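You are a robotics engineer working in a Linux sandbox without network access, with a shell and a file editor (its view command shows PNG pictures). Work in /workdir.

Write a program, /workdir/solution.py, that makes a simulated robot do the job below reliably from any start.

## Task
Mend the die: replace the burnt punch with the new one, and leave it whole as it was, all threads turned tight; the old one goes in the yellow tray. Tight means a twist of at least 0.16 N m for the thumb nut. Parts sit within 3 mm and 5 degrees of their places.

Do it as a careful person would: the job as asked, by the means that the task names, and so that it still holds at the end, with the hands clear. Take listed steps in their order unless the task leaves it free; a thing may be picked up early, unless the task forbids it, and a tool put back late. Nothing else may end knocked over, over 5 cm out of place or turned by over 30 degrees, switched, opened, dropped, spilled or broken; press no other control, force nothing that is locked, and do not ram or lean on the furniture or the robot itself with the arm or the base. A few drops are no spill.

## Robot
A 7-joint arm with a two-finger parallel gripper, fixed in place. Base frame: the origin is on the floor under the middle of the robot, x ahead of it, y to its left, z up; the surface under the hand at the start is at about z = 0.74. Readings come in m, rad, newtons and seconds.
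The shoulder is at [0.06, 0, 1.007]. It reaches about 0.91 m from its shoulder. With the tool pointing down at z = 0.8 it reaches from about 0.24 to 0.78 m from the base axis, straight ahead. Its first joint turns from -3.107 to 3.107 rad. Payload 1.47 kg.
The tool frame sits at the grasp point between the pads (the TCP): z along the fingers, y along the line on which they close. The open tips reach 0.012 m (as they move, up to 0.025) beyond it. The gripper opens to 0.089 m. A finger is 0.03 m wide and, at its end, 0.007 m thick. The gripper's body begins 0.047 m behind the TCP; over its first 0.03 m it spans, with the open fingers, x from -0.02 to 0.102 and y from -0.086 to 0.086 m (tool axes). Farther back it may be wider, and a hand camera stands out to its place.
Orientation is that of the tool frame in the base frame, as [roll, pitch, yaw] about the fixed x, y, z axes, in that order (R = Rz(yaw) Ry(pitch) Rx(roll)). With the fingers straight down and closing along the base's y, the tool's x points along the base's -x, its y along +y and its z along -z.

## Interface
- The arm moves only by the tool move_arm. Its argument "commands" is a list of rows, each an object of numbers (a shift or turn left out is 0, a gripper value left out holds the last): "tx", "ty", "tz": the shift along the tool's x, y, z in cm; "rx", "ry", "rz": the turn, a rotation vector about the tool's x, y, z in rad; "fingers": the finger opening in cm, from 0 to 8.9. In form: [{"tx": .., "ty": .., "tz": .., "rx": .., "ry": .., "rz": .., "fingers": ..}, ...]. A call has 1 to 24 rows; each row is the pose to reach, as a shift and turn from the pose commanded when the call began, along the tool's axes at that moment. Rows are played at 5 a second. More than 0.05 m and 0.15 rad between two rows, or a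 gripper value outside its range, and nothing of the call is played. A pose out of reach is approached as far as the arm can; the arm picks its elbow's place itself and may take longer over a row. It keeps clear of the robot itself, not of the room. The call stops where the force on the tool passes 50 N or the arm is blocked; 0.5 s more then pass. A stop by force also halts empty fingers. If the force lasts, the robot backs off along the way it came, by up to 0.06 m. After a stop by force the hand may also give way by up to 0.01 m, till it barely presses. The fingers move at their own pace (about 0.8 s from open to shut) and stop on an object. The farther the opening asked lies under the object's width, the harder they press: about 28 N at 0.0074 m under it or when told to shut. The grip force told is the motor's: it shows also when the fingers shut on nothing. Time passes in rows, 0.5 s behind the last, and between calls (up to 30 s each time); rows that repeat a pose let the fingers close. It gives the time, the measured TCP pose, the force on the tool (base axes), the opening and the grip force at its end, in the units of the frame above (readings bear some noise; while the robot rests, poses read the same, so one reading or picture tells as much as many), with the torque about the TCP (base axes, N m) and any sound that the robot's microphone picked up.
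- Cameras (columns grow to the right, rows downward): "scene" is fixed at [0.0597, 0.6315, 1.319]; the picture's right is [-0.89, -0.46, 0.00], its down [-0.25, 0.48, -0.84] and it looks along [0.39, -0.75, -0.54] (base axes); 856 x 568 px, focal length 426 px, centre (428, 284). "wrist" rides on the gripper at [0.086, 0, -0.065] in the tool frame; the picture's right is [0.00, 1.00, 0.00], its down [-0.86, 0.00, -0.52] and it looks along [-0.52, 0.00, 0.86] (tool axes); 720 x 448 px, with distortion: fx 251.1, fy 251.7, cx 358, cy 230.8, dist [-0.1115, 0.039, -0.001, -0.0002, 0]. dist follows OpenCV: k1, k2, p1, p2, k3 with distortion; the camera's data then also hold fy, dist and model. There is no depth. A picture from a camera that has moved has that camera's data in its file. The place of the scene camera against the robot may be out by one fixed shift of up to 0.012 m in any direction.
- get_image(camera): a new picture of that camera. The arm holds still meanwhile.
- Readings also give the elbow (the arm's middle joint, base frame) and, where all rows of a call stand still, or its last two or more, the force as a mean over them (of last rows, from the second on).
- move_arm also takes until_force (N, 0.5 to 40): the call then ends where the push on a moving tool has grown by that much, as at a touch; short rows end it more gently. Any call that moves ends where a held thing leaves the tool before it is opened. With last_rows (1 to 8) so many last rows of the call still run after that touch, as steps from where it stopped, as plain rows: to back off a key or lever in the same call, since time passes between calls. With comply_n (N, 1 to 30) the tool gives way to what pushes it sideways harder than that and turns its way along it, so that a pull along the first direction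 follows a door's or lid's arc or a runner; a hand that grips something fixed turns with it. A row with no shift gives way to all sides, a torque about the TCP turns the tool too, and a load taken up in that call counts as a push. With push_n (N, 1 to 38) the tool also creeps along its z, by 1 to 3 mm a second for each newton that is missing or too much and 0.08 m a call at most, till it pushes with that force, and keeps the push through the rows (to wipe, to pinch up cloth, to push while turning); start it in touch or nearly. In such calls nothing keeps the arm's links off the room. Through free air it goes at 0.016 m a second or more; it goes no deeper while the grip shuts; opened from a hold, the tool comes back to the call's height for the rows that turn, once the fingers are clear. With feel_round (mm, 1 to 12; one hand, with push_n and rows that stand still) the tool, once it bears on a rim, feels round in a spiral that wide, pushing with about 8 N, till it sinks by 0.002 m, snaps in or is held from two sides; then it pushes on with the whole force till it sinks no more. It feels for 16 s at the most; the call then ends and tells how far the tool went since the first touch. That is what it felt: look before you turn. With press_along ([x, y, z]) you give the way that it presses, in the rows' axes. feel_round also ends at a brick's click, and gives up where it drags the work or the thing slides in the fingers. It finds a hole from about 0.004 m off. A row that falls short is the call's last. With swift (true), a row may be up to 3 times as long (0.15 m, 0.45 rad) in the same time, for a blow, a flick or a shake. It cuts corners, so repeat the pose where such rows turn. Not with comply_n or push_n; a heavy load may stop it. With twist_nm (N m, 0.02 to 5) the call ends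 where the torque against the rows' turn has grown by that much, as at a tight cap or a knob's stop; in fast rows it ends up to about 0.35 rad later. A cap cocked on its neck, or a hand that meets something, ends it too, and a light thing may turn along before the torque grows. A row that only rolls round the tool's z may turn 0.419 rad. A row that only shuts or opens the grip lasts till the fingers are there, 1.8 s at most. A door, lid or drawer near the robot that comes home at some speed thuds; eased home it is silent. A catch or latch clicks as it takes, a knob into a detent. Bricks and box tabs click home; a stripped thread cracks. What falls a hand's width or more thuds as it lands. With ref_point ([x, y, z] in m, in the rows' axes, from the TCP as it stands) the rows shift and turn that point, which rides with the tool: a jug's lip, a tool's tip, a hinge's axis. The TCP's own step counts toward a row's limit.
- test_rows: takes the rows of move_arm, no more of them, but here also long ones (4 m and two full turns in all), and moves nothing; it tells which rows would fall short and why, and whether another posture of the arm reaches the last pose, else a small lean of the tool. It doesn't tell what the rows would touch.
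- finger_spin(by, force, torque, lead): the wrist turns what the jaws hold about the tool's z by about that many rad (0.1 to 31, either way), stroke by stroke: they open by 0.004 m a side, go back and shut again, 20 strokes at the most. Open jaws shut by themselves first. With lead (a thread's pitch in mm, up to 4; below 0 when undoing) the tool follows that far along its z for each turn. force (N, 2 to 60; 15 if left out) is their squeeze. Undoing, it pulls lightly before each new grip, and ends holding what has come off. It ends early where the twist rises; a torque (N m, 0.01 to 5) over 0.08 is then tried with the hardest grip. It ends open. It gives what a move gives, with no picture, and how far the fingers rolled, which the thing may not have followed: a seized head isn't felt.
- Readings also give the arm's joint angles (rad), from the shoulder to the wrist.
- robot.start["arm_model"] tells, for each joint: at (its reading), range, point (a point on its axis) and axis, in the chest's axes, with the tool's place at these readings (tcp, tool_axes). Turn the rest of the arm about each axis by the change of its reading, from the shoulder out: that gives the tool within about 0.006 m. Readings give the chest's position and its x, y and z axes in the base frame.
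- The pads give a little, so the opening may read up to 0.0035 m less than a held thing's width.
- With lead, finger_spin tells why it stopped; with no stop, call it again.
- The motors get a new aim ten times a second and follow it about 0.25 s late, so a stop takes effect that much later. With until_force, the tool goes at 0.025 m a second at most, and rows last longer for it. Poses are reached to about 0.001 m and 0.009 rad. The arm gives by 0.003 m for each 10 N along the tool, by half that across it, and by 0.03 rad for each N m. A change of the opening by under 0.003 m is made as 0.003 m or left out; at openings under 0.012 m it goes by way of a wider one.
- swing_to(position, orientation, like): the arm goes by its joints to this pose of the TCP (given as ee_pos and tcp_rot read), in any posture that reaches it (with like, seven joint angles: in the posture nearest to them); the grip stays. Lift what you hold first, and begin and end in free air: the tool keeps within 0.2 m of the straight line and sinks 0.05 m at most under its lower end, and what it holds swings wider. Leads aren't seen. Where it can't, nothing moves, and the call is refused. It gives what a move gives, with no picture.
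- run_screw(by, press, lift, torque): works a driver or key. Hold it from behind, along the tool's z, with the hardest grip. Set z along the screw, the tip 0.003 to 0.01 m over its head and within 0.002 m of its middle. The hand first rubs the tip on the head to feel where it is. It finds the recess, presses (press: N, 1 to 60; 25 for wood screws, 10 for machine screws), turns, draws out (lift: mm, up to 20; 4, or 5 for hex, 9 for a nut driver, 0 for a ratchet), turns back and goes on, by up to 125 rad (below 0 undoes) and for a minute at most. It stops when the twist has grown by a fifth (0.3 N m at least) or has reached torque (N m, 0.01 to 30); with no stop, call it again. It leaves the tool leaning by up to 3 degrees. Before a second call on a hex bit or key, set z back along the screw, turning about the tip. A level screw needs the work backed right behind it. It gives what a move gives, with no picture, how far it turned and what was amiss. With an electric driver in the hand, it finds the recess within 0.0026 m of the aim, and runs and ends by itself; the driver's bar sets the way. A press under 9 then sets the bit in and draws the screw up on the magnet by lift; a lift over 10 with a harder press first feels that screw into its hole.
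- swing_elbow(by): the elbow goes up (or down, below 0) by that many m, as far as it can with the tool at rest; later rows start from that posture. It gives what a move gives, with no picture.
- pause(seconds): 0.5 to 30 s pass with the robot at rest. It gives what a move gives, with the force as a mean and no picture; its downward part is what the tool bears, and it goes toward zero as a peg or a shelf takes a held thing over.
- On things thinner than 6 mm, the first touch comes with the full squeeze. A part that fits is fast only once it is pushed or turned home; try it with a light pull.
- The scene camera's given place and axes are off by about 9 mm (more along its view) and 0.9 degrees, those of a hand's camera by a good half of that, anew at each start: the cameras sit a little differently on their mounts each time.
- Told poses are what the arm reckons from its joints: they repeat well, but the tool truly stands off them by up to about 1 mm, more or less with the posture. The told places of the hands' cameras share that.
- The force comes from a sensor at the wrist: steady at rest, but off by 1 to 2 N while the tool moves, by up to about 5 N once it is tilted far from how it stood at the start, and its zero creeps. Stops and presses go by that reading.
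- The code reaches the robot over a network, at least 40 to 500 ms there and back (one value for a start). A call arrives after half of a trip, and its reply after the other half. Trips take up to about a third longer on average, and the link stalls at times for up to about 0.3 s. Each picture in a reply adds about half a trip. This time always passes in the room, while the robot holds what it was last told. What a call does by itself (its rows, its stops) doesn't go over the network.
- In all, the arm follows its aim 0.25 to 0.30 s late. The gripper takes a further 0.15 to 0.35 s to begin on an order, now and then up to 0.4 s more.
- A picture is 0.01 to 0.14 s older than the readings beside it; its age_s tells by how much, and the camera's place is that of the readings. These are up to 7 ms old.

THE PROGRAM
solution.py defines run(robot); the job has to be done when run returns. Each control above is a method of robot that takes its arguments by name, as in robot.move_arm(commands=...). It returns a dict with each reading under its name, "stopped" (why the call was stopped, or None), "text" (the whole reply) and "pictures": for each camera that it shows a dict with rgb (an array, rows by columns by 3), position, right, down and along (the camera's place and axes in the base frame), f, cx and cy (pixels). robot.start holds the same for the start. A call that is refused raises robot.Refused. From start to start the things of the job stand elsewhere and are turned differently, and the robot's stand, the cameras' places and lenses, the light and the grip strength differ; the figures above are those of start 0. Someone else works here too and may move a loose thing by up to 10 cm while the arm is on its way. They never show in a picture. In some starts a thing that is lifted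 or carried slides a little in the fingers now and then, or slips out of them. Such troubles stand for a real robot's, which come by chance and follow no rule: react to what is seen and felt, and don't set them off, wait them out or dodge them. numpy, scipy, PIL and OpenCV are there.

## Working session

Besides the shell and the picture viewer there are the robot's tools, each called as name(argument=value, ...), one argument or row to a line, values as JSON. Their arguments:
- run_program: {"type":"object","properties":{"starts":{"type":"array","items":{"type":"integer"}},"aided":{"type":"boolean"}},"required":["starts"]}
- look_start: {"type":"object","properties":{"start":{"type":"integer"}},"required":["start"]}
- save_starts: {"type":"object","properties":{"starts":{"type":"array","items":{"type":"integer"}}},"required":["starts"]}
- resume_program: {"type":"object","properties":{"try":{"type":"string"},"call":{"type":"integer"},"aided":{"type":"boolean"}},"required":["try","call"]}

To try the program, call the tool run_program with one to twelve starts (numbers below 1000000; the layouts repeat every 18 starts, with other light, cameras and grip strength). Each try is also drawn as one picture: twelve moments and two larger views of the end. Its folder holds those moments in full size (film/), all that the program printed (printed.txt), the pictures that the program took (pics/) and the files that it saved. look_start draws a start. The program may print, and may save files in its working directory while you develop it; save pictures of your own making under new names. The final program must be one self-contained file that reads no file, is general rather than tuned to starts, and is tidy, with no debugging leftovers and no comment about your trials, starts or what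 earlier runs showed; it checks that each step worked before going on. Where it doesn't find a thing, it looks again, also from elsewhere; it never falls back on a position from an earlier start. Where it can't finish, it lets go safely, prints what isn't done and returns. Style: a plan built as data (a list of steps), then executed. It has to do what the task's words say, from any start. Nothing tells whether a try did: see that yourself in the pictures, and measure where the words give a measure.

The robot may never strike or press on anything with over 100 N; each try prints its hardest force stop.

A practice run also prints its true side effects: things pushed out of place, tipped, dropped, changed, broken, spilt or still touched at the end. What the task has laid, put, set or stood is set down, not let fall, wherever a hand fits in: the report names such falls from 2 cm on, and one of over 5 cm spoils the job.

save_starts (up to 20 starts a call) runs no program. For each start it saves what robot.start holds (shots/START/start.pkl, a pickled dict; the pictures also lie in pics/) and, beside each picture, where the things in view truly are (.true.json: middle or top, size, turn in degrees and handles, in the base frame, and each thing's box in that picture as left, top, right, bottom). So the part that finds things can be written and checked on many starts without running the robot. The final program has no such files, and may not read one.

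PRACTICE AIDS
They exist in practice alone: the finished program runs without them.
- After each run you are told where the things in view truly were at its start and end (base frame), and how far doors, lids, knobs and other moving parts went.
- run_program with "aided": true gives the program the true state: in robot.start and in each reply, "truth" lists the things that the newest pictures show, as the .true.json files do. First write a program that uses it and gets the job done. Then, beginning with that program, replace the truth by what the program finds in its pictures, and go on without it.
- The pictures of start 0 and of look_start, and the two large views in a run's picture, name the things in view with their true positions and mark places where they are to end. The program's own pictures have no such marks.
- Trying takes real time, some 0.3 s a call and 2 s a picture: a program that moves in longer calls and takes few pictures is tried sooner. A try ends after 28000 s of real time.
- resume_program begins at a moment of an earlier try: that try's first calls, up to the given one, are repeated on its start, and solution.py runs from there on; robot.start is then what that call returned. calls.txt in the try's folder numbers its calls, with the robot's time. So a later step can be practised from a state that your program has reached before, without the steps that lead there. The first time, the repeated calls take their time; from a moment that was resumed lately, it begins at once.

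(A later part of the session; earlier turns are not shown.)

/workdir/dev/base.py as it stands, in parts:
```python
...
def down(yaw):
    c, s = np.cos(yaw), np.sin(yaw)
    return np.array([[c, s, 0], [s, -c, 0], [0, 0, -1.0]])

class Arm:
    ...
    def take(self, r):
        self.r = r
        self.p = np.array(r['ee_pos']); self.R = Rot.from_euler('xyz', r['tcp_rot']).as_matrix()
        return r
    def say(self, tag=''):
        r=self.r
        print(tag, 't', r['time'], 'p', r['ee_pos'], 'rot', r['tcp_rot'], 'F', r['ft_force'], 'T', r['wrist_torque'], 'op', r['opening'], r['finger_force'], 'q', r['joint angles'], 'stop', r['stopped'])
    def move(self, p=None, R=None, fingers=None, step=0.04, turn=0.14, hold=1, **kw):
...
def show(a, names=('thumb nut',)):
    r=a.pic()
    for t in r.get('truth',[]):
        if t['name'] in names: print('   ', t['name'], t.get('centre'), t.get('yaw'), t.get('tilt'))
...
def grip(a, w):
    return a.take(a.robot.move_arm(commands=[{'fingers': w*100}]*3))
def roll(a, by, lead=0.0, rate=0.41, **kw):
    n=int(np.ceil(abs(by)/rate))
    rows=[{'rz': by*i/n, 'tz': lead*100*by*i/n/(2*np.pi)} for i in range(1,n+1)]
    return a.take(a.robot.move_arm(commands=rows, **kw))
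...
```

```bash
cd /workdir; cat runs/009_start12/printed.txt | grep -v "0.45, 0.06" | sed 's/ q \[.*\]//' | cut -c1-230; tail -3 runs/009_start12/calls.txt
```

```text
press t 646.4 p [0.61, 0.0021, 0.9167] rot [3.141, 0.0, 2.428] F [-0.5, 0.2, 0.6] T [-0.03, -0.08, 0.02] op 0.0315 16.3 stop None
do t 649.9 p [0.61, 0.0023, 0.9156] rot [3.14, 0.0, -2.572] F [0.1, 0.3, 1.4] T [0.02, -0.13, 0.03] op 0.0315 16.2 stop None
    thumb nut [0.61, 0.002, 0.897] -5.0 0
pull t 652.7 p [0.61, 0.0023, 0.9156] rot [3.138, 0.0, -2.571] F [-1.1, 0.0, -0.5] T [0.03, -0.08, -0.02] op 0.0315 16.4 stop stopped in row 5: the force on the tool changed by as much as was asked; the commanded pose now lies on 
grip t 661.9 p [0.6099, 0.0022, 0.916] rot [3.138, 0.0, 2.428] F [-0.7, -0.1, 0.6] T [0.06, -0.05, -0.02] op 0.0315 16.6 stop None
do t 666.2 p [0.6099, 0.0023, 0.9151] rot [3.141, 0.0, -2.573] F [-0.1, 0.6, 0.5] T [-0.02, -0.01, 0.01] op 0.0315 16.5 stop None
    thumb nut [0.61, 0.002, 0.896] 68.0 0
grip t 674.5 p [0.61, 0.0023, 0.9147] rot [3.141, -0.002, 2.43] F [-0.2, 0.4, 0.3] T [-0.07, -0.04, 0.0] op 0.0312 16.7 stop None
do t 678.0 p [0.6102, 0.0025, 0.9135] rot [3.138, 0.0, -2.571] F [-0.6, -0.1, 0.5] T [-0.01, -0.08, -0.01] op 0.0312 15.8 stop None
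    thumb nut [0.61, 0.002, 0.895] 142.0 0
grip t 686.8 p [0.6099, 0.0027, 0.914] rot [-3.141, -0.002, 2.43] F [-0.7, 0.0, 0.8] T [-0.01, -0.1, 0.0] op 0.0321 16.0 stop None
do t 691.1 p [0.6098, 0.0023, 0.913] rot [-3.141, 0.004, -2.571] F [-1.0, 0.5, 0.4] T [-0.04, -0.08, 0.0] op 0.0321 16.7 stop None
    thumb nut [0.61, 0.002, 0.894] -144.0 0
grip t 699.9 p [0.6099, 0.0021, 0.9125] rot [-3.138, 0.0, 2.431] F [-0.9, 0.2, 0.5] T [-0.04, -0.11, 0.02] op 0.0312 16.7 stop None
do t 703.5 p [0.6099, 0.0023, 0.9114] rot [3.142, 0.002, -2.569] F [-0.7, 0.3, 0.8] T [-0.08, -0.06, 0.0] op 0.0309 16.8 stop None
    thumb nut [0.61, 0.002, 0.893] -71.0 0
grip t 712.0 p [0.6098, 0.0023, 0.9116] rot [3.142, -0.005, 2.43] F [-0.6, 0.1, 0.4] T [-0.04, -0.06, -0.01] op 0.0321 16.3 stop None
do t 716.0 p [0.6098, 0.002, 0.9106] rot [3.14, 0.0, -2.573] F [-0.8, 0.5, 0.5] T [-0.01, -0.05, -0.01] op 0.0321 16.0 stop None
    thumb nut [0.61, 0.002, 0.892] 2.0 0
grip t 724.6 p [0.6102, 0.002, 0.9109] rot [3.14, -0.002, 2.431] F [-0.5, 0.1, 0.8] T [-0.04, -0.07, -0.02] op 0.0312 16.6 stop None
do t 731.9 p [0.6102, 0.0025, 0.91] rot [3.141, 0.002, -2.567] F [-0.4, 0.7, 0.7] T [-0.06, -0.12, 0.0] op 0.0309 16.8 stop None
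    thumb nut [0.61, 0.002, 0.891] 77.0 0
grip t 740.7 p [0.6102, 0.0021, 0.9103] rot [-3.141, -0.005, 2.427] F [-1.2, 0.3, 3.0] T [-0.04, -0.06, 0.0] op 0.0321 16.7 stop None
do t 744.2 p [0.6091, 0.0022, 0.9096] rot [-3.138, 0.0, 0.009] F [-1.1, 0.8, 1.1] T [-0.09, -0.06, -0.13] op 0.0315 16.3 stop stopped in row 14: the torque grew by the amount asked; the commanded pose is now the measured one
    thumb nut [0.61, 0.002, 0.891] -65.0 0
tight t 745.9 p [0.6091, 0.0022, 0.9096] rot [-3.138, 0.0, -0.026] F [-0.9, 0.5, 0.7] T [-0.1, -0.08, 0.22] op 0.0315 16.5 stop None
tight t 747.2 p [0.609, 0.0023, 0.9096] rot [-3.138, 0.0, -0.077] F [-1.0, -0.1, 0.7] T [-0.05, -0.1, 0.24] op 0.0321 16.4 stop None
tight t 748.3 p [0.6092, 0.0023, 0.9096] rot [-3.138, 0.0, -0.129] F [-0.6, 0.2, 0.7] T [-0.07, -0.09, 0.19] op 0.0321 16.8 stop None
tight t 749.4 p [0.6094, 0.0023, 0.9096] rot [-3.138, 0.0, -0.178] F [0.0, 0.6, 0.5] T [-0.08, -0.11, 0.18] op 0.0321 16.6 stop None
tight t 750.6 p [0.6093, 0.0023, 0.9096] rot [-3.138, 0.0, -0.228] F [-0.7, 0.6, 0.7] T [-0.05, -0.08, 0.14] op 0.0321 16.6 stop None
tight t 751.8 p [0.6093, 0.0023, 0.9096] rot [-3.138, 0.0, -0.281] F [-0.7, -0.1, 0.7] T [0.0, -0.09, 0.13] op 0.0315 15.8 stop None
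tight t 753.0 p [0.6093, 0.0024, 0.9096] rot [-3.14, 0.0, -0.332] F [-0.9, -0.1, 1.0] T [-0.02, -0.1, 0.09] op 0.0315 15.5 stop None
tight t 754.1 p [0.6091, 0.0025, 0.9096] rot [-3.14, 0.0, -0.381] F [-1.0, 0.6, 0.7] T [-0.1, -0.07, 0.04] op 0.0312 15.1 stop None
    thumb nut [0.61, 0.002, 0.891] -69.0 0
open t 756.6 p [0.6094, 0.0022, 0.9098] rot [-3.14, 0.0, -0.381] F [-0.5, 0.5, 0.5] T [-0.08, -0.07, -0.01] op 0.0447 0.1 stop None
    thumb nut [0.61, 0.002, 0.891] -69.0 0
251 754.5 s get_image
252 756.6 s move_arm
253 757.0 s get_image
```

```bash
cd /workdir; cat >> dev/base.py <<'EOF'
def settle(a,p,R=None,n=3,tol=0.00025,say=False):
    for i in range(n):
        a.move(p,R)
        if say: print('   settle',np.round((a.p-p)*1000,2), np.round(Rot.from_matrix(a.R.T@R).as_rotvec(),4) if R is not None else '')
        if np.linalg.norm(a.p-p)<tol: break
EOF
cat dev/base.py > solution.py; cat >> solution.py <<'EOF'
def run(robot):
    a = Arm(robot); R=down(-np.pi/2)
    for d in [(0.0007,0),(0.0013,0),(0.002,0),(0,0.001),(0,0.002),(0,0.003),(0,0.006),(0,0)]:
        p=np.array([0.61+d[0],0.002+d[1],0.93]); settle(a,p,R,say=True)
        a.move([p[0],p[1],0.912], R, step=0.001, until_force=4); a.say('nut %s'%(d,))
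        a.move([p[0],p[1],0.93], R, step=0.005)
    show(a)
    a.move([p[0],p[1],0.912], R, step=0.001, until_force=4)
    roll(a,-4.0)
    grip(a,0.0)
    for k in range(10):
        roll(a, 5.0, lead=0.00125, rate=0.41 if k<7 else 0.1, twist_nm=0.08) if k<7 else roll(a,2.4,lead=0.00125,rate=0.1,twist_nm=0.08); a.say('do')
        if a.r['stopped']: break
        grip(a,0.040); 
        roll(a, -5.0 if k<7 else -2.4)
        grip(a,0.0)
    show(a)
    for i in range(20):
        roll(a, 0.05, rate=0.05); a.say('tight'); 
        if i%3==0: show(a)
        if 'sound' in a.r['text']: print(a.r['text'])
    grip(a,0.045); a.say('open'); show(a)
EOF
grep -n "" runs/008_start12/calls.txt | sed -n '150,162p;195,202p'
```

```text
150:150 545.8 s move_arm
151:151 546.2 s get_image
152:152 548.3 s move_arm
153:153 548.7 s get_image
154:154 551.4 s move_arm
155:155 551.8 s get_image
156:156 554.1 s move_arm
157:157 556.3 s move_arm
158:158 557.8 s move_arm
159:159 558.2 s get_image
160:160 563.2 s move_arm
161:161 563.5 s get_image
162:162 565.9 s move_arm
195:195 631.2 s move_arm
196:196 633.3 s move_arm
197:197 634.8 s move_arm
198:198 635.2 s get_image
199:199 638.5 s move_arm
200:200 639.8 s move_arm
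201:201 644.3 s move_arm
202:202 644.7 s get_image
```

resume_program(
  try="008_start12",
  call=198,
  aided=true,
)

```text
start 12: the program ran to its end; ended at 774 s after 87 calls; force stops 0; side effects: none; picture: runs/010_start12/film.png
truly, at the start (base frame, m): flange pilot middle [0.61, 0.09, 0.775], turned -90.0 degrees; punch plate middle [0.61, 0.09, 0.832], turned -90.0 degrees; black backing bar middle [0.61, 0.09, 0.862], turned -90.0 degrees; blue top plate middle [0.61, 0.09, 0.874], turned -90.0 degrees; silver punch middle [0.61, 0.136, 0.828], turned -90.0 degrees; new punch middle [0.482, 0.154, 0.769], turned 135.0 degrees; die anvil middle [0.61, 0.136, 0.771], turned -90.0 degrees; die spring middle [0.61, 0.178, 0.797], turned -90.0 degrees; die anvil middle [0.61, 0.044, 0.771], turned -90.0 degrees; die spring middle [0.61, 0.002, 0.797], turned -90.0 degrees; thumb nut middle [0.61, 0.178, 0.891], turned -90.0 degrees; thumb nut middle [0.61, 0.002, 0.891], turned -90.0 degrees; burnt punch middle [0.61, 0.044, 0.828], turned -90.0 degrees; yellow tray top [0.543, 0.329, 0.744], turned -86.0 degrees; yellow tray middle [0.543, 0.329, 0.757], turned -86.0 degrees
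truly, at the end (base frame, m): flange pilot middle [0.61, 0.09, 0.775], turned -90.0 degrees; punch plate middle [0.61, 0.09, 0.832], turned -90.0 degrees; black backing bar middle [0.611, 0.09, 0.862], turned -90.0 degrees; blue top plate middle [0.611, 0.09, 0.874], turned -90.0 degrees; silver punch middle [0.61, 0.136, 0.828], turned -90.0 degrees; new punch middle [0.611, 0.044, 0.828], turned 135.0 degrees; die anvil middle [0.61, 0.136, 0.771], turned -90.0 degrees; die spring middle [0.61, 0.178, 0.797], turned -90.0 degrees; die anvil middle [0.61, 0.044, 0.771], turned -90.0 degrees; die spring middle [0.61, 0.002, 0.797], turned -90.0 degrees; thumb nut middle [0.45, 0.06, 0.749], turned 34.0 degrees; thumb nut middle [0.61, 0.002, 0.897], turned 135.0 degrees; burnt punch middle [0.544, 0.329, 0.773], turned -90.0 degrees; yellow tray top [0.543, 0.329, 0.744], turned -86.0 degrees; tape measure middle [0.41, -0.13, 0.773], turned -91.0 degrees; leaflet middle [0.885, 0.212, 0.873], turned -84.0 degrees
 op 0.0 22.3 q [-0.129, 0.302, 0.152, 1.765, -0.049, 1.08, -0.859] stop None
    thumb nut [0.45, 0.06, 0.749] 34.0 0
    thumb nut [0.61, 0.002, 0.897] 135.0 0
tight t 759.1 p [0.6103, 0.0032, 0.9305] rot [-3.138, 0.0, 0.85] F [-0.5, 0.2, 0.2] T [-0.04, -0.07, 0.02] op 0.0 22.8 q [-0.124, 0.302, 0.147, 1.765, -0.047, 1.08, -0.812] stop None
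tight t 760.2 p [0.6103, 0.0031, 0.9305] rot [-3.138, 0.0, 0.797] F [-0.7, 0.7, 0.7] T [-0.11, -0.09, 0.0] op 0.0 22.9 q [-0.119, 0.302, 0.14, 1.765, -0.045, 1.08, -0.761] stop None
tight t 761.3 p [0.6103, 0.003, 0.9305] rot [-3.138, 0.0, 0.749] F [-0.3, 0.1, 0.5] T [0.0, -0.03, 0.0] op 0.0 22.6 q [-0.115, 0.302, 0.134, 1.765, -0.044, 1.08, -0.714] stop None
    thumb nut [0.45, 0.06, 0.749] 34.0 0
    thumb nut [0.61, 0.002, 0.897] 135.0 0
tight t 763.0 p [0.6103, 0.0029, 0.9305] rot [-3.138, 0.0, 0.698] F [-0.4, 0.3, 0.3] T [-0.05, -0.05, 0.0] op 0.0 22.8 q [-0.11, 0.302, 0.129, 1.765, -0.04, 1.08, -0.665] stop None
tight t 764.3 p [0.6103, 0.003, 0.9305] rot [-3.138, 0.0, 0.649] F [-0.8, 0.6, 0.8] T [-0.09, -0.11, 0.01] op 0.0 23.2 q [-0.105, 0.302, 0.122, 1.765, -0.038, 1.08, -0.618] stop None
tight t 765.4 p [0.6103, 0.003, 0.9305] rot [-3.138, 0.0, 0.597] F [-0.8, 0.5, 0.7] T [-0.09, -0.11, 0.0] op 0.0 22.4 q [-0.098, 0.302, 0.117, 1.765, -0.037, 1.08, -0.567] stop None
    thumb nut [0.45, 0.06, 0.749] 34.0 0
    thumb nut [0.61, 0.002, 0.897] 135.0 0
tight t 767.1 p [0.6103, 0.0029, 0.9305] rot [-3.138, 0.0, 0.55] F [-0.2, 0.4, 0.5] T [-0.06, -0.02, 0.01] op 0.0 22.6 q [-0.093, 0.3, 0.11, 1.765, -0.035, 1.08, -0.522] stop None
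tight t 768.3 p [0.6103, 0.0028, 0.9305] rot [-3.138, 0.002, 0.501] F [-0.3, 0.6, 0.6] T [-0.09, -0.03, 0.0] op 0.0 22.9 q [-0.089, 0.3, 0.105, 1.765, -0.031, 1.08, -0.475] stop None
tight t 769.4 p [0.6103, 0.0029, 0.9305] rot [-3.138, 0.0, 0.454] F [-0.4, 0.3, 0.1] T [-0.05, -0.04, 0.0] op 0.0 22.8 q [-0.084, 0.3, 0.099, 1.765, -0.03, 1.08, -0.428] stop None
    thumb nut [0.45, 0.06, 0.749] 34.0 0
    thumb nut [0.61, 0.002, 0.897] 135.0 0
tight t 771.1 p [0.6103, 0.0029, 0.9305] rot [-3.138, 0.002, 0.399] F [-0.5, 0.2, 0.8] T [-0.03, -0.06, 0.0] op 0.0 23.3 q [-0.079, 0.3, 0.093, 1.765, -0.028, 1.08, -0.377] stop None
open t 773.3 p [0.6108, 0.0027, 0.9304] rot [-3.138, 0.0, 0.401] F [-0.6, 0.2, 0.6] T [-0.03, -0.06, 0.01] op 0.0453 0.1 q [-0.079, 0.302, 0.093, 1.765, -0.028, 1.079, -0.379] stop None
    thumb nut [0.45, 0.06, 0.749] 34.0 0
    thumb nut [0.61, 0.002, 0.897] 135.0 0
```

```bash
cd /workdir; cat runs/010_start12/printed.txt | grep -v "0.45, 0.06" | sed 's/ q \[.*\]//' | cut -c1-170
```

```text
   settle [ 0.   0.4 -0.1] [ 0.0016  0.     -0.0002]
   settle [ 0.   0.4 -0.1] [ 0.0016  0.     -0.0002]
   settle [ 0.4 -0.7  0.4] [-0.0106 -0.001  -0.0002]
nut (0.0007, 0) t 643.6 p [0.6102, 0.0012, 0.9166] rot [3.138, 0.0, -1.571] F [-0.7, -0.2, 0.5] T [0.01, 0.0, -0.01] op 0.0321 17.6 stop stopped in row 17: the force on t
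   settle [-0.8  0.3 -0.4] [-0.0016 -0.     -0.0002]
   settle [ 0.8  0.  -0.7] [-0.0016 -0.     -0.0002]
   settle [ 0.1 -0.7  0. ] [ 0.0056 -0.003  -0.0002]
nut (0.0013, 0) t 653.4 p [0.61, 0.0017, 0.9166] rot [3.138, 0.0, -1.571] F [-2.9, -0.4, 1.0] T [-0.04, -0.04, 0.02] op 0.0315 17.3 stop stopped in row 16: the force on t
   settle [-1.7  1.  -2.5] [0.0106 0.004  0.0038]
   settle [-2.3  1.  -0.8] [ 0.0036 -0.004  -0.0032]
   settle [-2.1  0.7 -0.5] [ 0.0066  0.005  -0.0002]
nut (0.002, 0) t 660.9 p [0.6098, 0.0027, 0.9295] rot [3.137, 0.005, -1.571] F [-4.0, -0.5, -4.3] T [-0.03, 0.01, 0.0] op 0.0309 14.8 stop stopped in row 4: the force on 
   settle [-0.2 -0.1 -0.5] [ 0.0056 -0.002  -0.0002]
   settle [ 3.5 -0.6  2.4] [-0.0176  0.002   0.0018]
   settle [ 0.5 -0.3  1.7] [-0.0016  0.      0.0008]
nut (0, 0.001) t 669.1 p [0.6109, 0.0027, 0.932] rot [-3.141, 0.0, -1.57] F [0.0, -0.1, 1.7] T [-0.01, -0.04, -0.01] op 0.0279 0.0 stop stopped in row 5: the force on the
   settle [ 0.4 -1.1  1.9] [ 0.0004  0.002  -0.0022]
   settle [ 0.4 -1.1  1.9] [-0.0006  0.002  -0.0032]
   settle [ 0.2 -0.9  1.8] [-0.0036 -0.002   0.0028]
nut (0, 0.002) t 676.8 p [0.6098, 0.0039, 0.9321] rot [3.14, -0.003, -1.569] F [-0.5, -0.8, 2.3] T [-0.04, -0.08, -0.01] op 0.0264 0.0 stop stopped in row 4: the force on
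   settle [0.5 0.2 1.9] [0.0016 0.002  0.0018]
   settle [0.3 0.2 1.9] [-0.0016  0.      0.0018]
   settle [0.5 0.2 1.9] [-0.0006  0.001   0.0038]
nut (0, 0.003) t 683.9 p [0.6103, 0.0057, 0.932] rot [3.14, 0.0, -1.569] F [-0.4, -0.1, 1.3] T [-0.01, -0.08, 0.0] op 0.0264 0.0 stop stopped in row 5: the force on the t
   settle [ 0.  -2.   1.9] [ 0.0004 -0.005  -0.0002]
   settle [ 0.2 -1.9  1.8] [-0.0004 -0.007  -0.0022]
   settle [0.2 0.2 1.9] [-0.0066 -0.     -0.0002]
nut (0, 0.006) t 690.9 p [0.6104, 0.0086, 0.9321] rot [-3.136, 0.0, -1.57] F [-1.5, 0.0, 1.9] T [0.02, -0.06, 0.0] op 0.0267 0.6 stop stopped in row 3: the force on the t
   settle [0.9 2.3 1.9] [0.0006 0.007  0.0028]
   settle [0.8 0.7 1.8] [-0.0036 -0.     -0.0012]
   settle [0.6 0.3 1.7] [-0.0016 -0.003   0.0038]
nut (0, 0) t 697.8 p [0.6104, 0.002, 0.9319] rot [-3.142, -0.002, -1.567] F [-1.3, 0.4, 2.1] T [-0.05, -0.04, 0.01] op 0.0264 0.1 stop stopped in row 3: the force on the 
    thumb nut [0.61, 0.002, 0.898] 50.0 0
do t 710.0 p [0.6104, 0.0017, 0.9313] rot [-3.138, 0.0, -2.576] F [0.4, -0.8, 2.5] T [-0.08, -0.06, 0.02] op 0.0 20.2 stop None
do t 722.1 p [0.6103, 0.0012, 0.931] rot [-3.136, -0.002, -2.578] F [-1.6, -1.2, 4.0] T [-0.07, -0.03, 0.01] op 0.0 22.5 stop None
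do t 734.2 p [0.6104, 0.0019, 0.9307] rot [-3.137, 0.0, -2.576] F [-0.4, -0.5, 3.4] T [-0.07, 0.0, 0.0] op 0.0 23.0 stop None
do t 743.6 p [0.6104, 0.0031, 0.9304] rot [-3.138, 0.0, 1.398] F [-1.5, -0.6, 2.9] T [-0.02, -0.05, 0.01] op 0.0 23.3 stop stopped in row 3: the held thing left the tool;
    thumb nut [0.61, 0.002, 0.897] 135.0 0
tight t 745.3 p [0.6103, 0.0031, 0.9305] rot [-3.138, 0.0, 1.347] F [-0.8, 0.3, 0.7] T [-0.05, -0.09, 0.01] op 0.0 22.7 stop None
    thumb nut [0.61, 0.002, 0.897] 135.0 0
tight t 747.2 p [0.6103, 0.0031, 0.9305] rot [-3.138, 0.0, 1.299] F [-0.7, 0.2, 0.8] T [-0.03, -0.11, 0.01] op 0.0 22.9 stop None
tight t 748.3 p [0.6103, 0.0032, 0.9305] rot [-3.138, 0.0, 1.25] F [-0.6, 0.5, 0.6] T [-0.08, -0.07, 0.0] op 0.0 22.4 stop None
tight t 749.4 p [0.6103, 0.0034, 0.9305] rot [-3.138, 0.0, 1.201] F [-0.4, 0.4, 0.4] T [-0.06, -0.06, 0.01] op 0.0 22.7 stop None
    thumb nut [0.61, 0.002, 0.897] 135.0 0
tight t 751.1 p [0.6103, 0.0033, 0.9305] rot [-3.138, 0.0, 1.148] F [-0.9, 0.3, 0.7] T [-0.05, -0.12, 0.0] op 0.0 23.0 stop None
tight t 752.3 p [0.6103, 0.0032, 0.9305] rot [-3.138, 0.0, 1.099] F [-0.6, 0.1, 0.5] T [-0.02, -0.07, 0.01] op 0.0 22.6 stop None
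tight t 753.5 p [0.6103, 0.0031, 0.9305] rot [-3.138, 0.0, 1.047] F [-0.6, 0.2, 0.6] T [-0.03, -0.08, 0.01] op 0.0 22.8 stop None
    thumb nut [0.61, 0.002, 0.897] 135.0 0
tight t 755.1 p [0.6103, 0.0031, 0.9305] rot [-3.138, 0.0, 0.995] F [-0.7, 0.3, 0.8] T [-0.04, -0.09, 0.0] op 0.0 22.9 stop None
tight t 756.3 p [0.6103, 0.0033, 0.9305] rot [-3.138, 0.0, 0.951] F [-0.3, 0.6, 0.7] T [-0.08, -0.03, 0.0] op 0.0 22.6 stop None
tight t 757.4 p [0.6103, 0.0033, 0.9305] rot [-3.138, 0.0, 0.899] F [-0.5, 0.3, 0.7] T [-0.05, -0.06, 0.0] op 0.0 22.3 stop None
    thumb nut [0.61, 0.002, 0.897] 135.0 0
tight t 759.1 p [0.6103, 0.0032, 0.9305] rot [-3.138, 0.0, 0.85] F [-0.5, 0.2, 0.2] T [-0.04, -0.07, 0.02] op 0.0 22.8 stop None
tight t 760.2 p [0.6103, 0.0031, 0.9305] rot [-3.138, 0.0, 0.797] F [-0.7, 0.7, 0.7] T [-0.11, -0.09, 0.0] op 0.0 22.9 stop None
tight t 761.3 p [0.6103, 0.003, 0.9305] rot [-3.138, 0.0, 0.749] F [-0.3, 0.1, 0.5] T [0.0, -0.03, 0.0] op 0.0 22.6 stop None
    thumb nut [0.61, 0.002, 0.897] 135.0 0
tight t 763.0 p [0.6103, 0.0029, 0.9305] rot [-3.138, 0.0, 0.698] F [-0.4, 0.3, 0.3] T [-0.05, -0.05, 0.0] op 0.0 22.8 stop None
tight t 764.3 p [0.6103, 0.003, 0.9305] rot [-3.138, 0.0, 0.649] F [-0.8, 0.6, 0.8] T [-0.09, -0.11, 0.01] op 0.0 23.2 stop None
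tight t 765.4 p [0.6103, 0.003, 0.9305] rot [-3.138, 0.0, 0.597] F [-0.8, 0.5, 0.7] T [-0.09, -0.11, 0.0] op 0.0 22.4 stop None
    thumb nut [0.61, 0.002, 0.897] 135.0 0
tight t 767.1 p [0.6103, 0.0029, 0.9305] rot [-3.138, 0.0, 0.55] F [-0.2, 0.4, 0.5] T [-0.06, -0.02, 0.01] op 0.0 22.6 stop None
tight t 768.3 p [0.6103, 0.0028, 0.9305] rot [-3.138, 0.002, 0.501] F [-0.3, 0.6, 0.6] T [-0.09, -0.03, 0.0] op 0.0 22.9 stop None
tight t 769.4 p [0.6103, 0.0029, 0.9305] rot [-3.138, 0.0, 0.454] F [-0.4, 0.3, 0.1] T [-0.05, -0.04, 0.0] op 0.0 22.8 stop None
    thumb nut [0.61, 0.002, 0.897] 135.0 0
tight t 771.1 p [0.6103, 0.0029, 0.9305] rot [-3.138, 0.002, 0.399] F [-0.5, 0.2, 0.8] T [-0.03, -0.06, 0.0] op 0.0 23.3 stop None
open t 773.3 p [0.6108, 0.0027, 0.9304] rot [-3.138, 0.0, 0.401] F [-0.6, 0.2, 0.6] T [-0.03, -0.06, 0.01] op 0.0453 0.1 stop None
    thumb nut [0.61, 0.002, 0.897] 135.0 0
```

```bash
cd /workdir; cat >> dev/base.py <<'EOF'
class CArm(Arm):
    def __init__(self, robot):
        super().__init__(robot); self.cp=self.p.copy(); self.cR=self.R.copy()
    def path(self, pts, R=None, **kw):
        R=self.cR if R is None else R
        w=Rot.from_matrix(self.cR.T@R).as_rotvec(); rows=[]
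        for i,p in enumerate(pts):
            d=self.cR.T@(np.array(p)-self.cp)*100; b=w*(i+1)/len(pts)
            rows.append(dict(tx=float(d[0]),ty=float(d[1]),tz=float(d[2]),rx=float(b[0]),ry=float(b[1]),rz=float(b[2])))
        r=self.take(self.robot.move_arm(commands=rows,**kw))
        p0=self.cp; self.cp=np.array(pts[-1],float); self.cR=R
        if r['stopped']:
            u=self.cp-p0; u/=np.linalg.norm(u); self.cp=p0+u*(u@(self.p-p0))
        return r
    def line(self,p,R=None,step=0.04,hold=1,**kw):
        p=np.array(p,float); R=self.cR if R is None else R
        n=max(1,int(np.ceil(max(np.linalg.norm(p-self.cp)/step, Rot.from_matrix(self.cR.T@R).magnitude()/0.13))))
        return self.path([self.cp+(p-self.cp)*i/n for i in list(range(1,n+1))]+[p]*hold,R,**kw)
    def err(self,tag=''):
        print(tag,'err',np.round((self.p-self.cp)*1000,1),np.round(Rot.from_matrix(self.R@self.cR.T).as_rotvec()*1000), 'F',self.r['ft_force'], 'z',self.p[2], 'STOP' if self.r['stopped'] else '')
EOF
cat dev/base.py > solution.py; cat >> solution.py <<'EOF'
def run(robot):
    a = CArm(robot); R=down(-np.pi/2)
    c=np.array([0.61,0.044,0.95])
    a.line(c,R); a.err('up')
    for d in [(0.05,0,0),(-0.05,0,0),(0,0.05,0),(0,-0.05,0),(0,0,0.05)]:
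        a.line(c+d); a.line(c); a.err(str(d))
        a.line(c-[0,0,0.01],step=0.002); a.err('   down 1')
        a.line(c-[0,0,0.02],step=0.002); a.err('   down 2')
        a.take(robot.pause(seconds=2)); a.err('   pause')
        q=a.cp.copy()
        a.path([q+0.002*0.75**i*np.array([np.cos(2.1*i),np.sin(2.1*i),np.sin(2.9*i)]) for i in range(10)]+[q]); a.err('   dither')
    for d in [(0,0),(0.001,0),(0.002,0),(0.003,0),(0,0.001),(0,0.002),(0,0.003)]:
        p=np.array([0.61+d[0],0.044+d[1],0.915]); a.line(p+[0,0,0.01]); a.line(p,step=0.003); a.err('above')
        a.line([p[0],p[1],0.895], step=0.001, until_force=4); a.err('punch %s'%(d,)); print('     ',a.p)
        a.line([p[0],p[1],0.92], step=0.005, until_force=10)
        show(a,('new punch',))
EOF
```

```text
(no output)
```

resume_program(
  try="008_start12",
  call=159,
  aided=true,
)

```text
start 12: the program ran to its end; ended at 693 s after 66 calls; force stops 0; side effects: new punch is still touched; picture: runs/011_start12/film.png
truly, at the start (base frame, m): flange pilot middle [0.61, 0.09, 0.775], turned -90.0 degrees; punch plate middle [0.61, 0.09, 0.832], turned -90.0 degrees; black backing bar middle [0.61, 0.09, 0.862], turned -90.0 degrees; blue top plate middle [0.61, 0.09, 0.874], turned -90.0 degrees; silver punch middle [0.61, 0.136, 0.828], turned -90.0 degrees; new punch middle [0.482, 0.154, 0.769], turned 135.0 degrees; die anvil middle [0.61, 0.136, 0.771], turned -90.0 degrees; die spring middle [0.61, 0.178, 0.797], turned -90.0 degrees; die anvil middle [0.61, 0.044, 0.771], turned -90.0 degrees; die spring middle [0.61, 0.002, 0.797], turned -90.0 degrees; thumb nut middle [0.61, 0.178, 0.891], turned -90.0 degrees; thumb nut middle [0.61, 0.002, 0.891],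 turned -90.0 degrees; burnt punch middle [0.61, 0.044, 0.828], turned -90.0 degrees; yellow tray top [0.543, 0.329, 0.744], turned -86.0 degrees; yellow tray middle [0.543, 0.329, 0.757], turned -86.0 degrees
truly, at the end (base frame, m): flange pilot middle [0.61, 0.09, 0.775], turned -90.0 degrees; punch plate middle [0.61, 0.09, 0.832], turned -90.0 degrees; black backing bar middle [0.37, 0.361, 0.745], turned -90.0 degrees; blue top plate middle [0.371, 0.12, 0.747], turned -90.0 degrees; silver punch middle [0.61, 0.136, 0.828], turned -90.0 degrees; new punch middle [0.61, 0.055, 0.882], turned 137.0 degrees; die anvil middle [0.61, 0.136, 0.771], turned -90.0 degrees; die spring middle [0.61, 0.178, 0.797], turned -90.0 degrees; die anvil middle [0.61, 0.044, 0.771], turned -90.0 degrees; die spring middle [0.61, 0.002, 0.797], turned -90.0 degrees; thumb nut middle [0.45, 0.06, 0.749], turned 34.0 degrees; thumb nut middle [0.45, 0.001, 0.749], turned 52.0 degrees; burnt punch middle [0.544, 0.329, 0.773], turned -90.0 degrees; yellow tray top [0.543, 0.329, 0.744], turned -86.0 degrees; tape measure middle [0.41, -0.13, 0.773], turned -91.0 degrees; leaflet middle [0.885, 0.212, 0.873], turned -84.0 degrees
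.2, -0.3] z 0.9297 
   pause err [ 0.4  0.3 -0.1] [ 0.  1. -0.] F [0.2, -0.2, -0.3] z 0.9299 
   dither err [ 0.4  0.2 -0.3] [ 0.  1. -0.] F [-0.1, 0.1, -0.1] z 0.9297 
(0, -0.05, 0) err [-0.3  0.1 -0.1] [-0. -1. -0.] F [-0.1, -0.2, -0.4] z 0.9499 
   down 1 err [0.5 0.4 0. ] [-0. -1. -0.] F [-0.3, 0.3, -0.1] z 0.94 
   down 2 err [ 0.2  0.2 -0.3] [-0. -1. -0.] F [0.0, 0.0, -0.5] z 0.9297 
   pause err [ 0.3  0.2 -0.1] [-0. -1. -0.] F [0.1, 0.0, -0.5] z 0.9299 
   dither err [ 0.   0.  -0.3] [-0. -1. -0.] F [0.0, 0.1, -0.2] z 0.9297 
(0, 0, 0.05) err [0.8 0.1 0.1] [-0. -1. -0.] F [0.0, 0.0, -0.3] z 0.9501 
   down 1 err [ 0.5  0.2 -0.6] [-0. -1. -0.] F [-0.2, 0.0, -0.1] z 0.9394 
   down 2 err [ 0.   0.  -0.3] [-0. -1. -0.] F [-0.2, -0.1, -0.1] z 0.9297 
   pause err [ 0.   0.  -0.1] [-0. -1. -0.] F [-0.3, -0.1, -0.2] z 0.9299 
   dither err [ 0.3  0.1 -0.5] [-0. -1. -0.] F [-0.3, 0.1, -0.4] z 0.9295 
above err [ 0.4  0.1 -0.6] [-0. -1. -0.] F [-0.2, 0.0, -0.4] z 0.9144 
punch (0, 0) err [ 1.  -0.1  0. ] [-0. -1. -0.] F [-0.1, 0.0, 0.8] z 0.9058 STOP
      [0.611  0.0439 0.9058]
    new punch [0.611, 0.052, 0.882] 137.0 23
above err [-0.1  0.5  0. ] [-0. -1. -0.] F [-0.3, 0.0, -0.4] z 0.915 
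punch (0.001, 0) err [0.8 0.4 0. ] [-0. -1. -0.] F [-0.2, 0.4, 1.2] z 0.9056 STOP
      [0.6118 0.0444 0.9056]
    new punch [0.611, 0.052, 0.882] 137.0 23
above err [ 0.3 -0.2  0.1] [-0. -1. -0.] F [-0.4, 0.0, -0.6] z 0.9151 
punch (0.002, 0) err [0.6 0.4 0. ] [-0. -1. -0.] F [-0.3, 0.1, 1.2] z 0.9056 STOP
      [0.6126 0.0444 0.9056]
    new punch [0.612, 0.052, 0.882] 137.0 23
above err [ 0.6  0.1 -0.4] [-0. -1. -0.] F [-0.4, 0.1, -0.4] z 0.9146 
punch (0.003, 0) err [ 0.4 -0.2  0. ] [-0. -1. -0.] F [-0.5, 0.0, 1.2] z 0.9058 STOP
      [0.6134 0.0438 0.9058]
    new punch [0.614, 0.052, 0.882] 137.0 23
above err [0.1 0.1 0. ] [-0. -1. -0.] F [-0.3, -0.2, -0.3] z 0.915 
punch (0, 0.001) err [0.8 0.1 0. ] [-0. -1. -0.] F [-0.6, 0.3, 1.0] z 0.9058 STOP
      [0.6108 0.0451 0.9058]
    new punch [0.61, 0.053, 0.882] 137.0 23
above err [ 0.5  0.5 -0.4] [-0. -1. -0.] F [-0.7, 0.2, -0.3] z 0.9146 
punch (0, 0.002) err [0.8 0.5 0. ] [-0. -1. -0.] F [-0.7, -0.1, 1.0] z 0.9057 STOP
      [0.6108 0.0465 0.9057]
    new punch [0.61, 0.054, 0.882] 137.0 23
above err [-0.1  0.1  0.4] [-0. -1. -0.] F [-0.7, 0.0, -0.4] z 0.9154 
punch (0, 0.003) err [0.6 0.2 0. ] [-0. -1. -0.] F [-0.5, 0.0, 0.8] z 0.9059 STOP
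      [0.6106 0.0472 0.9059]
    new punch [0.61, 0.055, 0.882] 137.0 23
```

```bash
cd /workdir; cat runs/011_start12/printed.txt | cut -c1-170
```

```text
up err [0.3 0.  0.4] [ 0.  1. -0.] F [0.0, -0.1, -0.1] z 0.9504 
(0.05, 0, 0) err [ 0.3  0.5 -0.2] [ 0.  1. -0.] F [0.0, 0.2, -0.6] z 0.9498 
   down 1 err [ 0.2  0.2 -0.2] [ 0.  1. -0.] F [0.3, 0.2, -0.3] z 0.9398 
   down 2 err [ 0.2  0.5 -0.2] [ 0.  1. -0.] F [-0.3, 0.0, -0.3] z 0.9298 
   pause err [0.2 0.5 0. ] [ 0.  1. -0.] F [-0.2, 0.0, -0.3] z 0.93 
   dither err [0.4 0.3 0. ] [ 0.  1. -0.] F [-0.1, 0.1, -0.1] z 0.93 
(-0.05, 0, 0) err [ 0.2  0.4 -0.8] [ 0.  2. -0.] F [-0.1, 0.3, -0.3] z 0.9492 
   down 1 err [ 0.3  0.2 -0.3] [ 0.  1. -0.] F [-0.3, 0.6, -0.1] z 0.9397 
   down 2 err [ 0.1  0.4 -0.4] [ 0.  1. -0.] F [0.0, 0.1, -0.3] z 0.9296 
   pause err [ 0.2  0.4 -0.2] [ 0.  1. -0.] F [-0.1, 0.1, -0.3] z 0.9298 
   dither err [ 0.2  0.2 -0.1] [ 0.  1. -0.] F [-0.2, 0.1, -0.3] z 0.9299 
(0, 0.05, 0) err [0.2 0.2 0.2] [ 0.  1. -0.] F [0.1, 0.2, 0.0] z 0.9502 
   down 1 err [ 0.5  0.1 -0.2] [ 0.  1. -0.] F [-0.1, 0.1, 0.1] z 0.9398 
   down 2 err [ 0.3  0.3 -0.3] [ 0.  1. -0.] F [0.1, -0.2, -0.3] z 0.9297 
   pause err [ 0.4  0.3 -0.1] [ 0.  1. -0.] F [0.2, -0.2, -0.3] z 0.9299 
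   dither err [ 0.4  0.2 -0.3] [ 0.  1. -0.] F [-0.1, 0.1, -0.1] z 0.9297 
(0, -0.05, 0) err [-0.3  0.1 -0.1] [-0. -1. -0.] F [-0.1, -0.2, -0.4] z 0.9499 
   down 1 err [0.5 0.4 0. ] [-0. -1. -0.] F [-0.3, 0.3, -0.1] z 0.94 
   down 2 err [ 0.2  0.2 -0.3] [-0. -1. -0.] F [0.0, 0.0, -0.5] z 0.9297 
   pause err [ 0.3  0.2 -0.1] [-0. -1. -0.] F [0.1, 0.0, -0.5] z 0.9299 
   dither err [ 0.   0.  -0.3] [-0. -1. -0.] F [0.0, 0.1, -0.2] z 0.9297 
(0, 0, 0.05) err [0.8 0.1 0.1] [-0. -1. -0.] F [0.0, 0.0, -0.3] z 0.9501 
   down 1 err [ 0.5  0.2 -0.6] [-0. -1. -0.] F [-0.2, 0.0, -0.1] z 0.9394 
   down 2 err [ 0.   0.  -0.3] [-0. -1. -0.] F [-0.2, -0.1, -0.1] z 0.9297 
   pause err [ 0.   0.  -0.1] [-0. -1. -0.] F [-0.3, -0.1, -0.2] z 0.9299 
   dither err [ 0.3  0.1 -0.5] [-0. -1. -0.] F [-0.3, 0.1, -0.4] z 0.9295 
above err [ 0.4  0.1 -0.6] [-0. -1. -0.] F [-0.2, 0.0, -0.4] z 0.9144 
punch (0, 0) err [ 1.  -0.1  0. ] [-0. -1. -0.] F [-0.1, 0.0, 0.8] z 0.9058 STOP
      [0.611  0.0439 0.9058]
    new punch [0.611, 0.052, 0.882] 137.0 23
above err [-0.1  0.5  0. ] [-0. -1. -0.] F [-0.3, 0.0, -0.4] z 0.915 
punch (0.001, 0) err [0.8 0.4 0. ] [-0. -1. -0.] F [-0.2, 0.4, 1.2] z 0.9056 STOP
      [0.6118 0.0444 0.9056]
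    new punch [0.611, 0.052, 0.882] 137.0 23
above err [ 0.3 -0.2  0.1] [-0. -1. -0.] F [-0.4, 0.0, -0.6] z 0.9151 
punch (0.002, 0) err [0.6 0.4 0. ] [-0. -1. -0.] F [-0.3, 0.1, 1.2] z 0.9056 STOP
      [0.6126 0.0444 0.9056]
    new punch [0.612, 0.052, 0.882] 137.0 23
above err [ 0.6  0.1 -0.4] [-0. -1. -0.] F [-0.4, 0.1, -0.4] z 0.9146 
punch (0.003, 0) err [ 0.4 -0.2  0. ] [-0. -1. -0.] F [-0.5, 0.0, 1.2] z 0.9058 STOP
      [0.6134 0.0438 0.9058]
    new punch [0.614, 0.052, 0.882] 137.0 23
above err [0.1 0.1 0. ] [-0. -1. -0.] F [-0.3, -0.2, -0.3] z 0.915 
punch (0, 0.001) err [0.8 0.1 0. ] [-0. -1. -0.] F [-0.6, 0.3, 1.0] z 0.9058 STOP
      [0.6108 0.0451 0.9058]
    new punch [0.61, 0.053, 0.882] 137.0 23
above err [ 0.5  0.5 -0.4] [-0. -1. -0.] F [-0.7, 0.2, -0.3] z 0.9146 
punch (0, 0.002) err [0.8 0.5 0. ] [-0. -1. -0.] F [-0.7, -0.1, 1.0] z 0.9057 STOP
      [0.6108 0.0465 0.9057]
    new punch [0.61, 0.054, 0.882] 137.0 23
above err [-0.1  0.1  0.4] [-0. -1. -0.] F [-0.7, 0.0, -0.4] z 0.9154 
punch (0, 0.003) err [0.6 0.2 0. ] [-0. -1. -0.] F [-0.5, 0.0, 0.8] z 0.9059 STOP
      [0.6106 0.0472 0.9059]
    new punch [0.61, 0.055, 0.882] 137.0 23
```

```bash
cd /workdir; ls runs/011_start12/film runs/011_start12/pics | head -40; sed -n '158,200p' runs/011_start12/calls.txt | tr '\n' ';'
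```

```text
runs/011_start12/film:
00_528s.png
01_556s.png
02_556s.png
03_587s.png
04_587s.png
05_620s.png
06_620s.png
07_654s.png
08_654s.png
09_691s.png
10_691s.png
11_693s.png

runs/011_start12/pics:
186_wrist.json
186_wrist.png
224_wrist.json
224_wrist.png
229_wrist.json
229_wrist.png
235_wrist.json
235_wrist.png
240_wrist.json
240_wrist.png
245_wrist.json
245_wrist.png
250_wrist.json
250_wrist.png
256_wrist.json
256_wrist.png
158 557.8 s move_arm;159 558.2 s get_image;160 559.9 s move_arm;161 561.5 s move_arm;162 563.1 s move_arm;163 565.4 s move_arm;164 567.7 s move_arm;165 570.6 s pause;166 573.7 s move_arm;167 575.2 s move_arm;168 576.7 s move_arm;169 579.1 s move_arm;170 581.4 s move_arm;171 584.3 s pause;172 587.4 s move_arm;173 589.0 s move_arm;174 590.5 s move_arm;175 592.8 s move_arm;176 595.1 s move_arm;177 598.1 s pause;178 601.2 s move_arm;179 602.8 s move_arm;180 604.3 s move_arm;181 606.7 s move_arm;182 609.0 s move_arm;183 611.9 s pause;184 615.0 s move_arm;185 616.5 s move_arm;186 618.1 s move_arm;187 620.4 s move_arm;188 622.7 s move_arm;189 625.6 s pause;190 628.8 s move_arm;191 630.1 s move_arm;192 632.0 s move_arm;193 635.2 s move_arm;194 637.0 s move_arm;195 637.4 s get_image;196 638.9 s move_arm;197 640.9 s move_arm;198 644.5 s move_arm;199 646.2 s move_arm;200 646.6 s get_image;
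```

View /workdir/runs/011_start12/film.png

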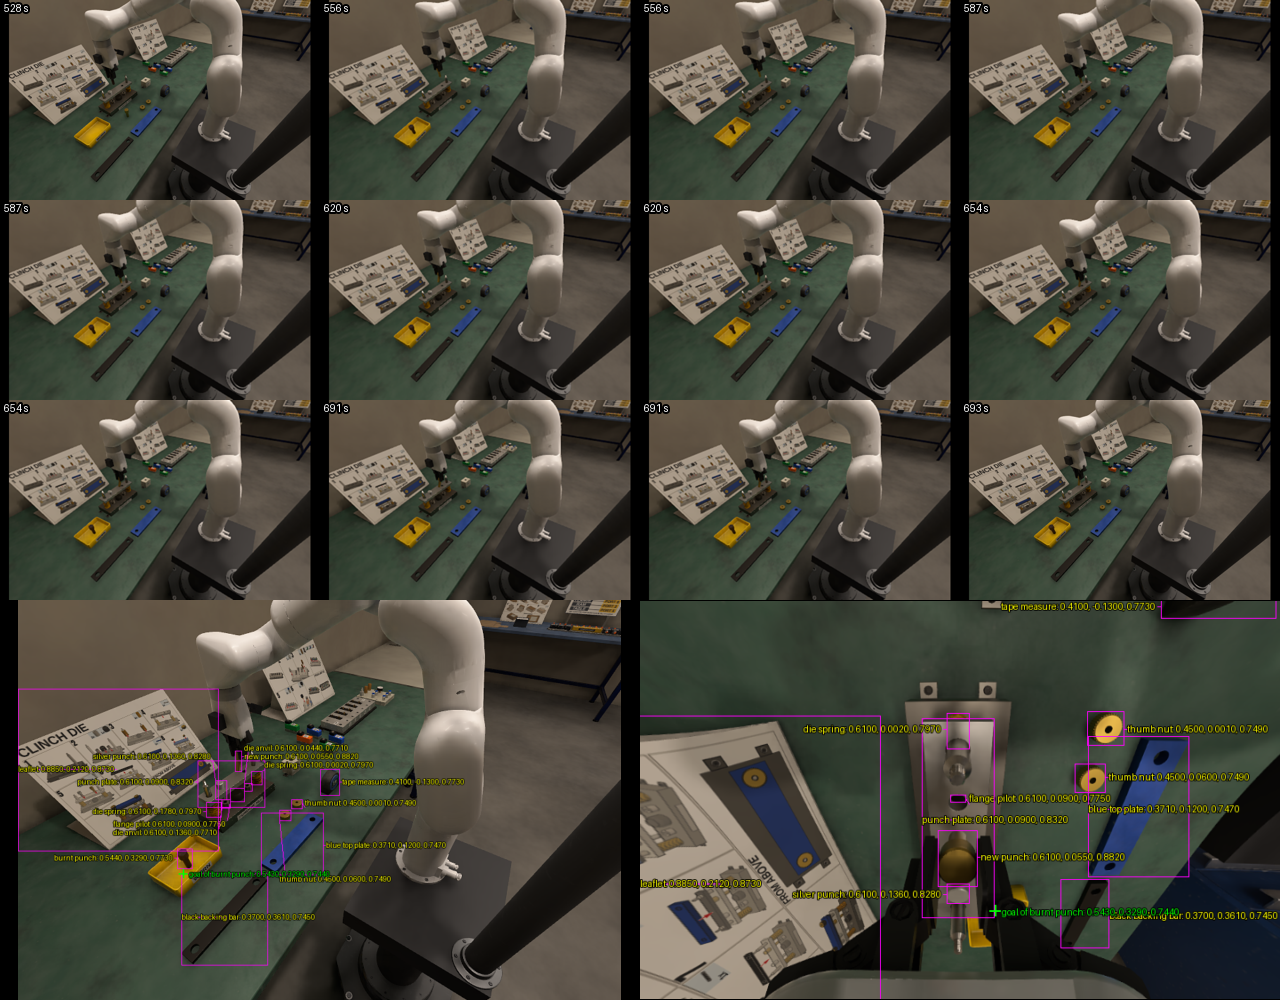

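```bash
cd /workdir; cat dev/base.py > solution.py; cat >> solution.py <<'EOF'
def run(robot):
    a = CArm(robot); R=down(-np.pi/2)
    for d in [(0,0),(0.001,0),(0,0.001),(0,-0.001),(0.002,0),(0,0.002),(0.003,0),(0,0.003)]:
        p=np.array([0.61+d[0],0.044+d[1],0.915]); a.line(p+[0,0,0.005],R); a.line(p,step=0.003); a.err('above')
        a.line([p[0],p[1],0.895], step=0.001, until_force=4); a.err('punch %s'%(d,)); print('     ',a.p)
        a.line([p[0],p[1],0.92], step=0.005, until_force=10)
        show(a,('new punch',))
EOF
```

```text
(no output)
```

resume_program(
  try="008_start12",
  call=159,
  aided=true,
)

```text
start 12: the program ran to its end; ended at 639 s after 40 calls; force stops 0; side effects: new punch is still touched; picture: runs/012_start12/film.png
truly, at the start (base frame, m): flange pilot middle [0.61, 0.09, 0.775], turned -90.0 degrees; punch plate middle [0.61, 0.09, 0.832], turned -90.0 degrees; black backing bar middle [0.61, 0.09, 0.862], turned -90.0 degrees; blue top plate middle [0.61, 0.09, 0.874], turned -90.0 degrees; silver punch middle [0.61, 0.136, 0.828], turned -90.0 degrees; new punch middle [0.482, 0.154, 0.769], turned 135.0 degrees; die anvil middle [0.61, 0.136, 0.771], turned -90.0 degrees; die spring middle [0.61, 0.178, 0.797], turned -90.0 degrees; die anvil middle [0.61, 0.044, 0.771], turned -90.0 degrees; die spring middle [0.61, 0.002, 0.797], turned -90.0 degrees; thumb nut middle [0.61, 0.178, 0.891], turned -90.0 degrees; thumb nut middle [0.61, 0.002, 0.891], turned -90.0 degrees; burnt punch middle [0.61, 0.044, 0.828], turned -90.0 degrees; yellow tray top [0.543, 0.329, 0.744], turned -86.0 degrees; yellow tray middle [0.543, 0.329, 0.757], turned -86.0 degrees
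truly, at the end (base frame, m): flange pilot middle [0.61, 0.09, 0.775], turned -90.0 degrees; punch plate middle [0.61, 0.09, 0.832], turned -90.0 degrees; black backing bar middle [0.37, 0.361, 0.745], turned -90.0 degrees; blue top plate middle [0.371, 0.12, 0.747], turned -90.0 degrees; silver punch middle [0.61, 0.136, 0.828], turned -90.0 degrees; new punch middle [0.61, 0.047, 0.881], turned 135.0 degrees; die anvil middle [0.61, 0.136, 0.771], turned -90.0 degrees; die spring middle [0.61, 0.178, 0.797], turned -90.0 degrees; die anvil middle [0.61, 0.044, 0.771], turned -90.0 degrees; die spring middle [0.61, 0.002, 0.797], turned -90.0 degrees; thumb nut middle [0.45, 0.06, 0.749], turned 34.0 degrees; thumb nut middle [0.45, 0.001, 0.749], turned 52.0 degrees; burnt punch middle [0.544, 0.329, 0.773], turned -90.0 degrees; yellow tray top [0.543, 0.329, 0.744], turned -86.0 degrees; tape measure middle [0.41, -0.13, 0.773], turned -91.0 degrees; leaflet middle [0.885, 0.212, 0.873], turned -84.0 degrees
above err [ 0.5  0.4 -0.6] [ 0.  0. -0.] F [-0.1, 0.3, 0.2] z 0.9144 
punch (0, 0) err [ 0.3  0.1 -0.2] [ 0.  0. -0.] F [0.0, -0.2, -0.4] z 0.8948 
      [0.6103 0.0441 0.8948]
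    new punch [0.61, 0.044, 0.881] 135.0 0
above err [0.2 0.5 0.1] [ 0.  0. -0.] F [-0.2, 0.2, 0.0] z 0.9151 
punch (0.001, 0) err [-0.2  0.5 -0.3] [ 0.  0. -0.] F [-0.4, -0.2, -0.5] z 0.8947 
      [0.6108 0.0445 0.8947]
    new punch [0.611, 0.045, 0.88] 135.0 0
above err [0.4 0.3 0.1] [ 0.  0. -0.] F [-0.2, 0.2, -0.1] z 0.9151 
punch (0, 0.001) err [ 0.2 -0.2  0.2] [-2.  0. -0.] F [-0.5, -0.6, -0.4] z 0.8952 
      [0.6102 0.0448 0.8952]
    new punch [0.61, 0.046, 0.88] 135.0 0
above err [0.2 0.  0. ] [ 0.  0. -0.] F [-0.3, 0.0, -0.5] z 0.915 
punch (0, -0.001) err [ 0.   0.6 -0.3] [ 0.  2. -0.] F [0.0, 0.5, -0.3] z 0.8947 
      [0.61   0.0436 0.8947]
    new punch [0.61, 0.044, 0.88] 135.0 0
above err [ 0.2  0.4 -0.3] [ 0.  0. -0.] F [-0.3, 0.0, -0.3] z 0.9147 
punch (0.002, 0) err [-0.4  0.3  0. ] [ 0.  9. -0.] F [-0.9, 0.1, -0.7] z 0.8969 STOP
      [0.6116 0.0443 0.8969]
    new punch [0.613, 0.045, 0.881] 135.0 0
above err [-0.2  0.5  0.2] [-2. -4. -0.] F [0.0, -0.1, -0.3] z 0.9152 
punch (0, 0.002) err [0.4 0.4 0. ] [-2. -4. -0.] F [-0.3, 0.2, 1.0] z 0.9073 STOP
      [0.6104 0.0464 0.9073]
    new punch [0.61, 0.046, 0.88] 135.0 0
above err [0.9 0.6 0.3] [-2. -4. -0.] F [0.0, 0.0, -0.1] z 0.9153 
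punch (0.003, 0) err [0.3 0.4 0. ] [-2. -4. -0.] F [-0.2, 0.1, 1.4] z 0.9075 STOP
      [0.6133 0.0444 0.9075]
    new punch [0.613, 0.045, 0.88] 135.0 0
above err [ 0.1  0.1 -0.1] [-2. -4. -0.] F [-0.2, 0.0, -0.4] z 0.9149 
punch (0, 0.003) err [0.7 0.3 0. ] [-2. -4. -0.] F [-0.3, 0.1, 0.9] z 0.9072 STOP
      [0.6107 0.0473 0.9072]
    new punch [0.61, 0.047, 0.881] 135.0 0
```

```bash
cd /workdir; cat dev/base.py > solution.py; cat >> solution.py <<'EOF'
def run(robot):
    a = CArm(robot); R=down(-np.pi/2)
    for d in [(0.006,0),(0.004,0),(0.003,0),(0.0023,0),(0.0017,0),(0.001,0)]:
        p=np.array([0.61+d[0],0.002+d[1],0.932]); a.line(p,R,step=0.003); a.err('above')
        a.line([p[0],p[1],0.912], step=0.001, until_force=4); a.err('nut %s'%(d,)); print('     ',a.p)
        if a.p[2]<0.918: break
        a.line([p[0],p[1],0.932], step=0.003, until_force=4)
    show(a)
    a.line([0.61,0.002,a.cp[2]]); a.err()
    roll(a,-4.0)
    grip(a,0.0); a.say('hard')
    for k in range(12):
        roll(a, 5.0, lead=0.00125, rate=0.41, twist_nm=0.08) if k<7 else roll(a,2.4,lead=0.00125,rate=0.1,twist_nm=0.08); a.say('do')
        if a.r['stopped']: break
        grip(a,0.040); 
        roll(a, -5.0 if k<7 else -2.4)
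        grip(a,0.0)
    show(a)
    for i in range(20):
        roll(a, 0.05, rate=0.05); a.say('tight'); 
        if i%3==0: show(a)
        if 'sound' in a.r['text']: print(a.r['text'])
    grip(a,0.045); a.say('open'); show(a)
EOF
```

```text
(no output)
```

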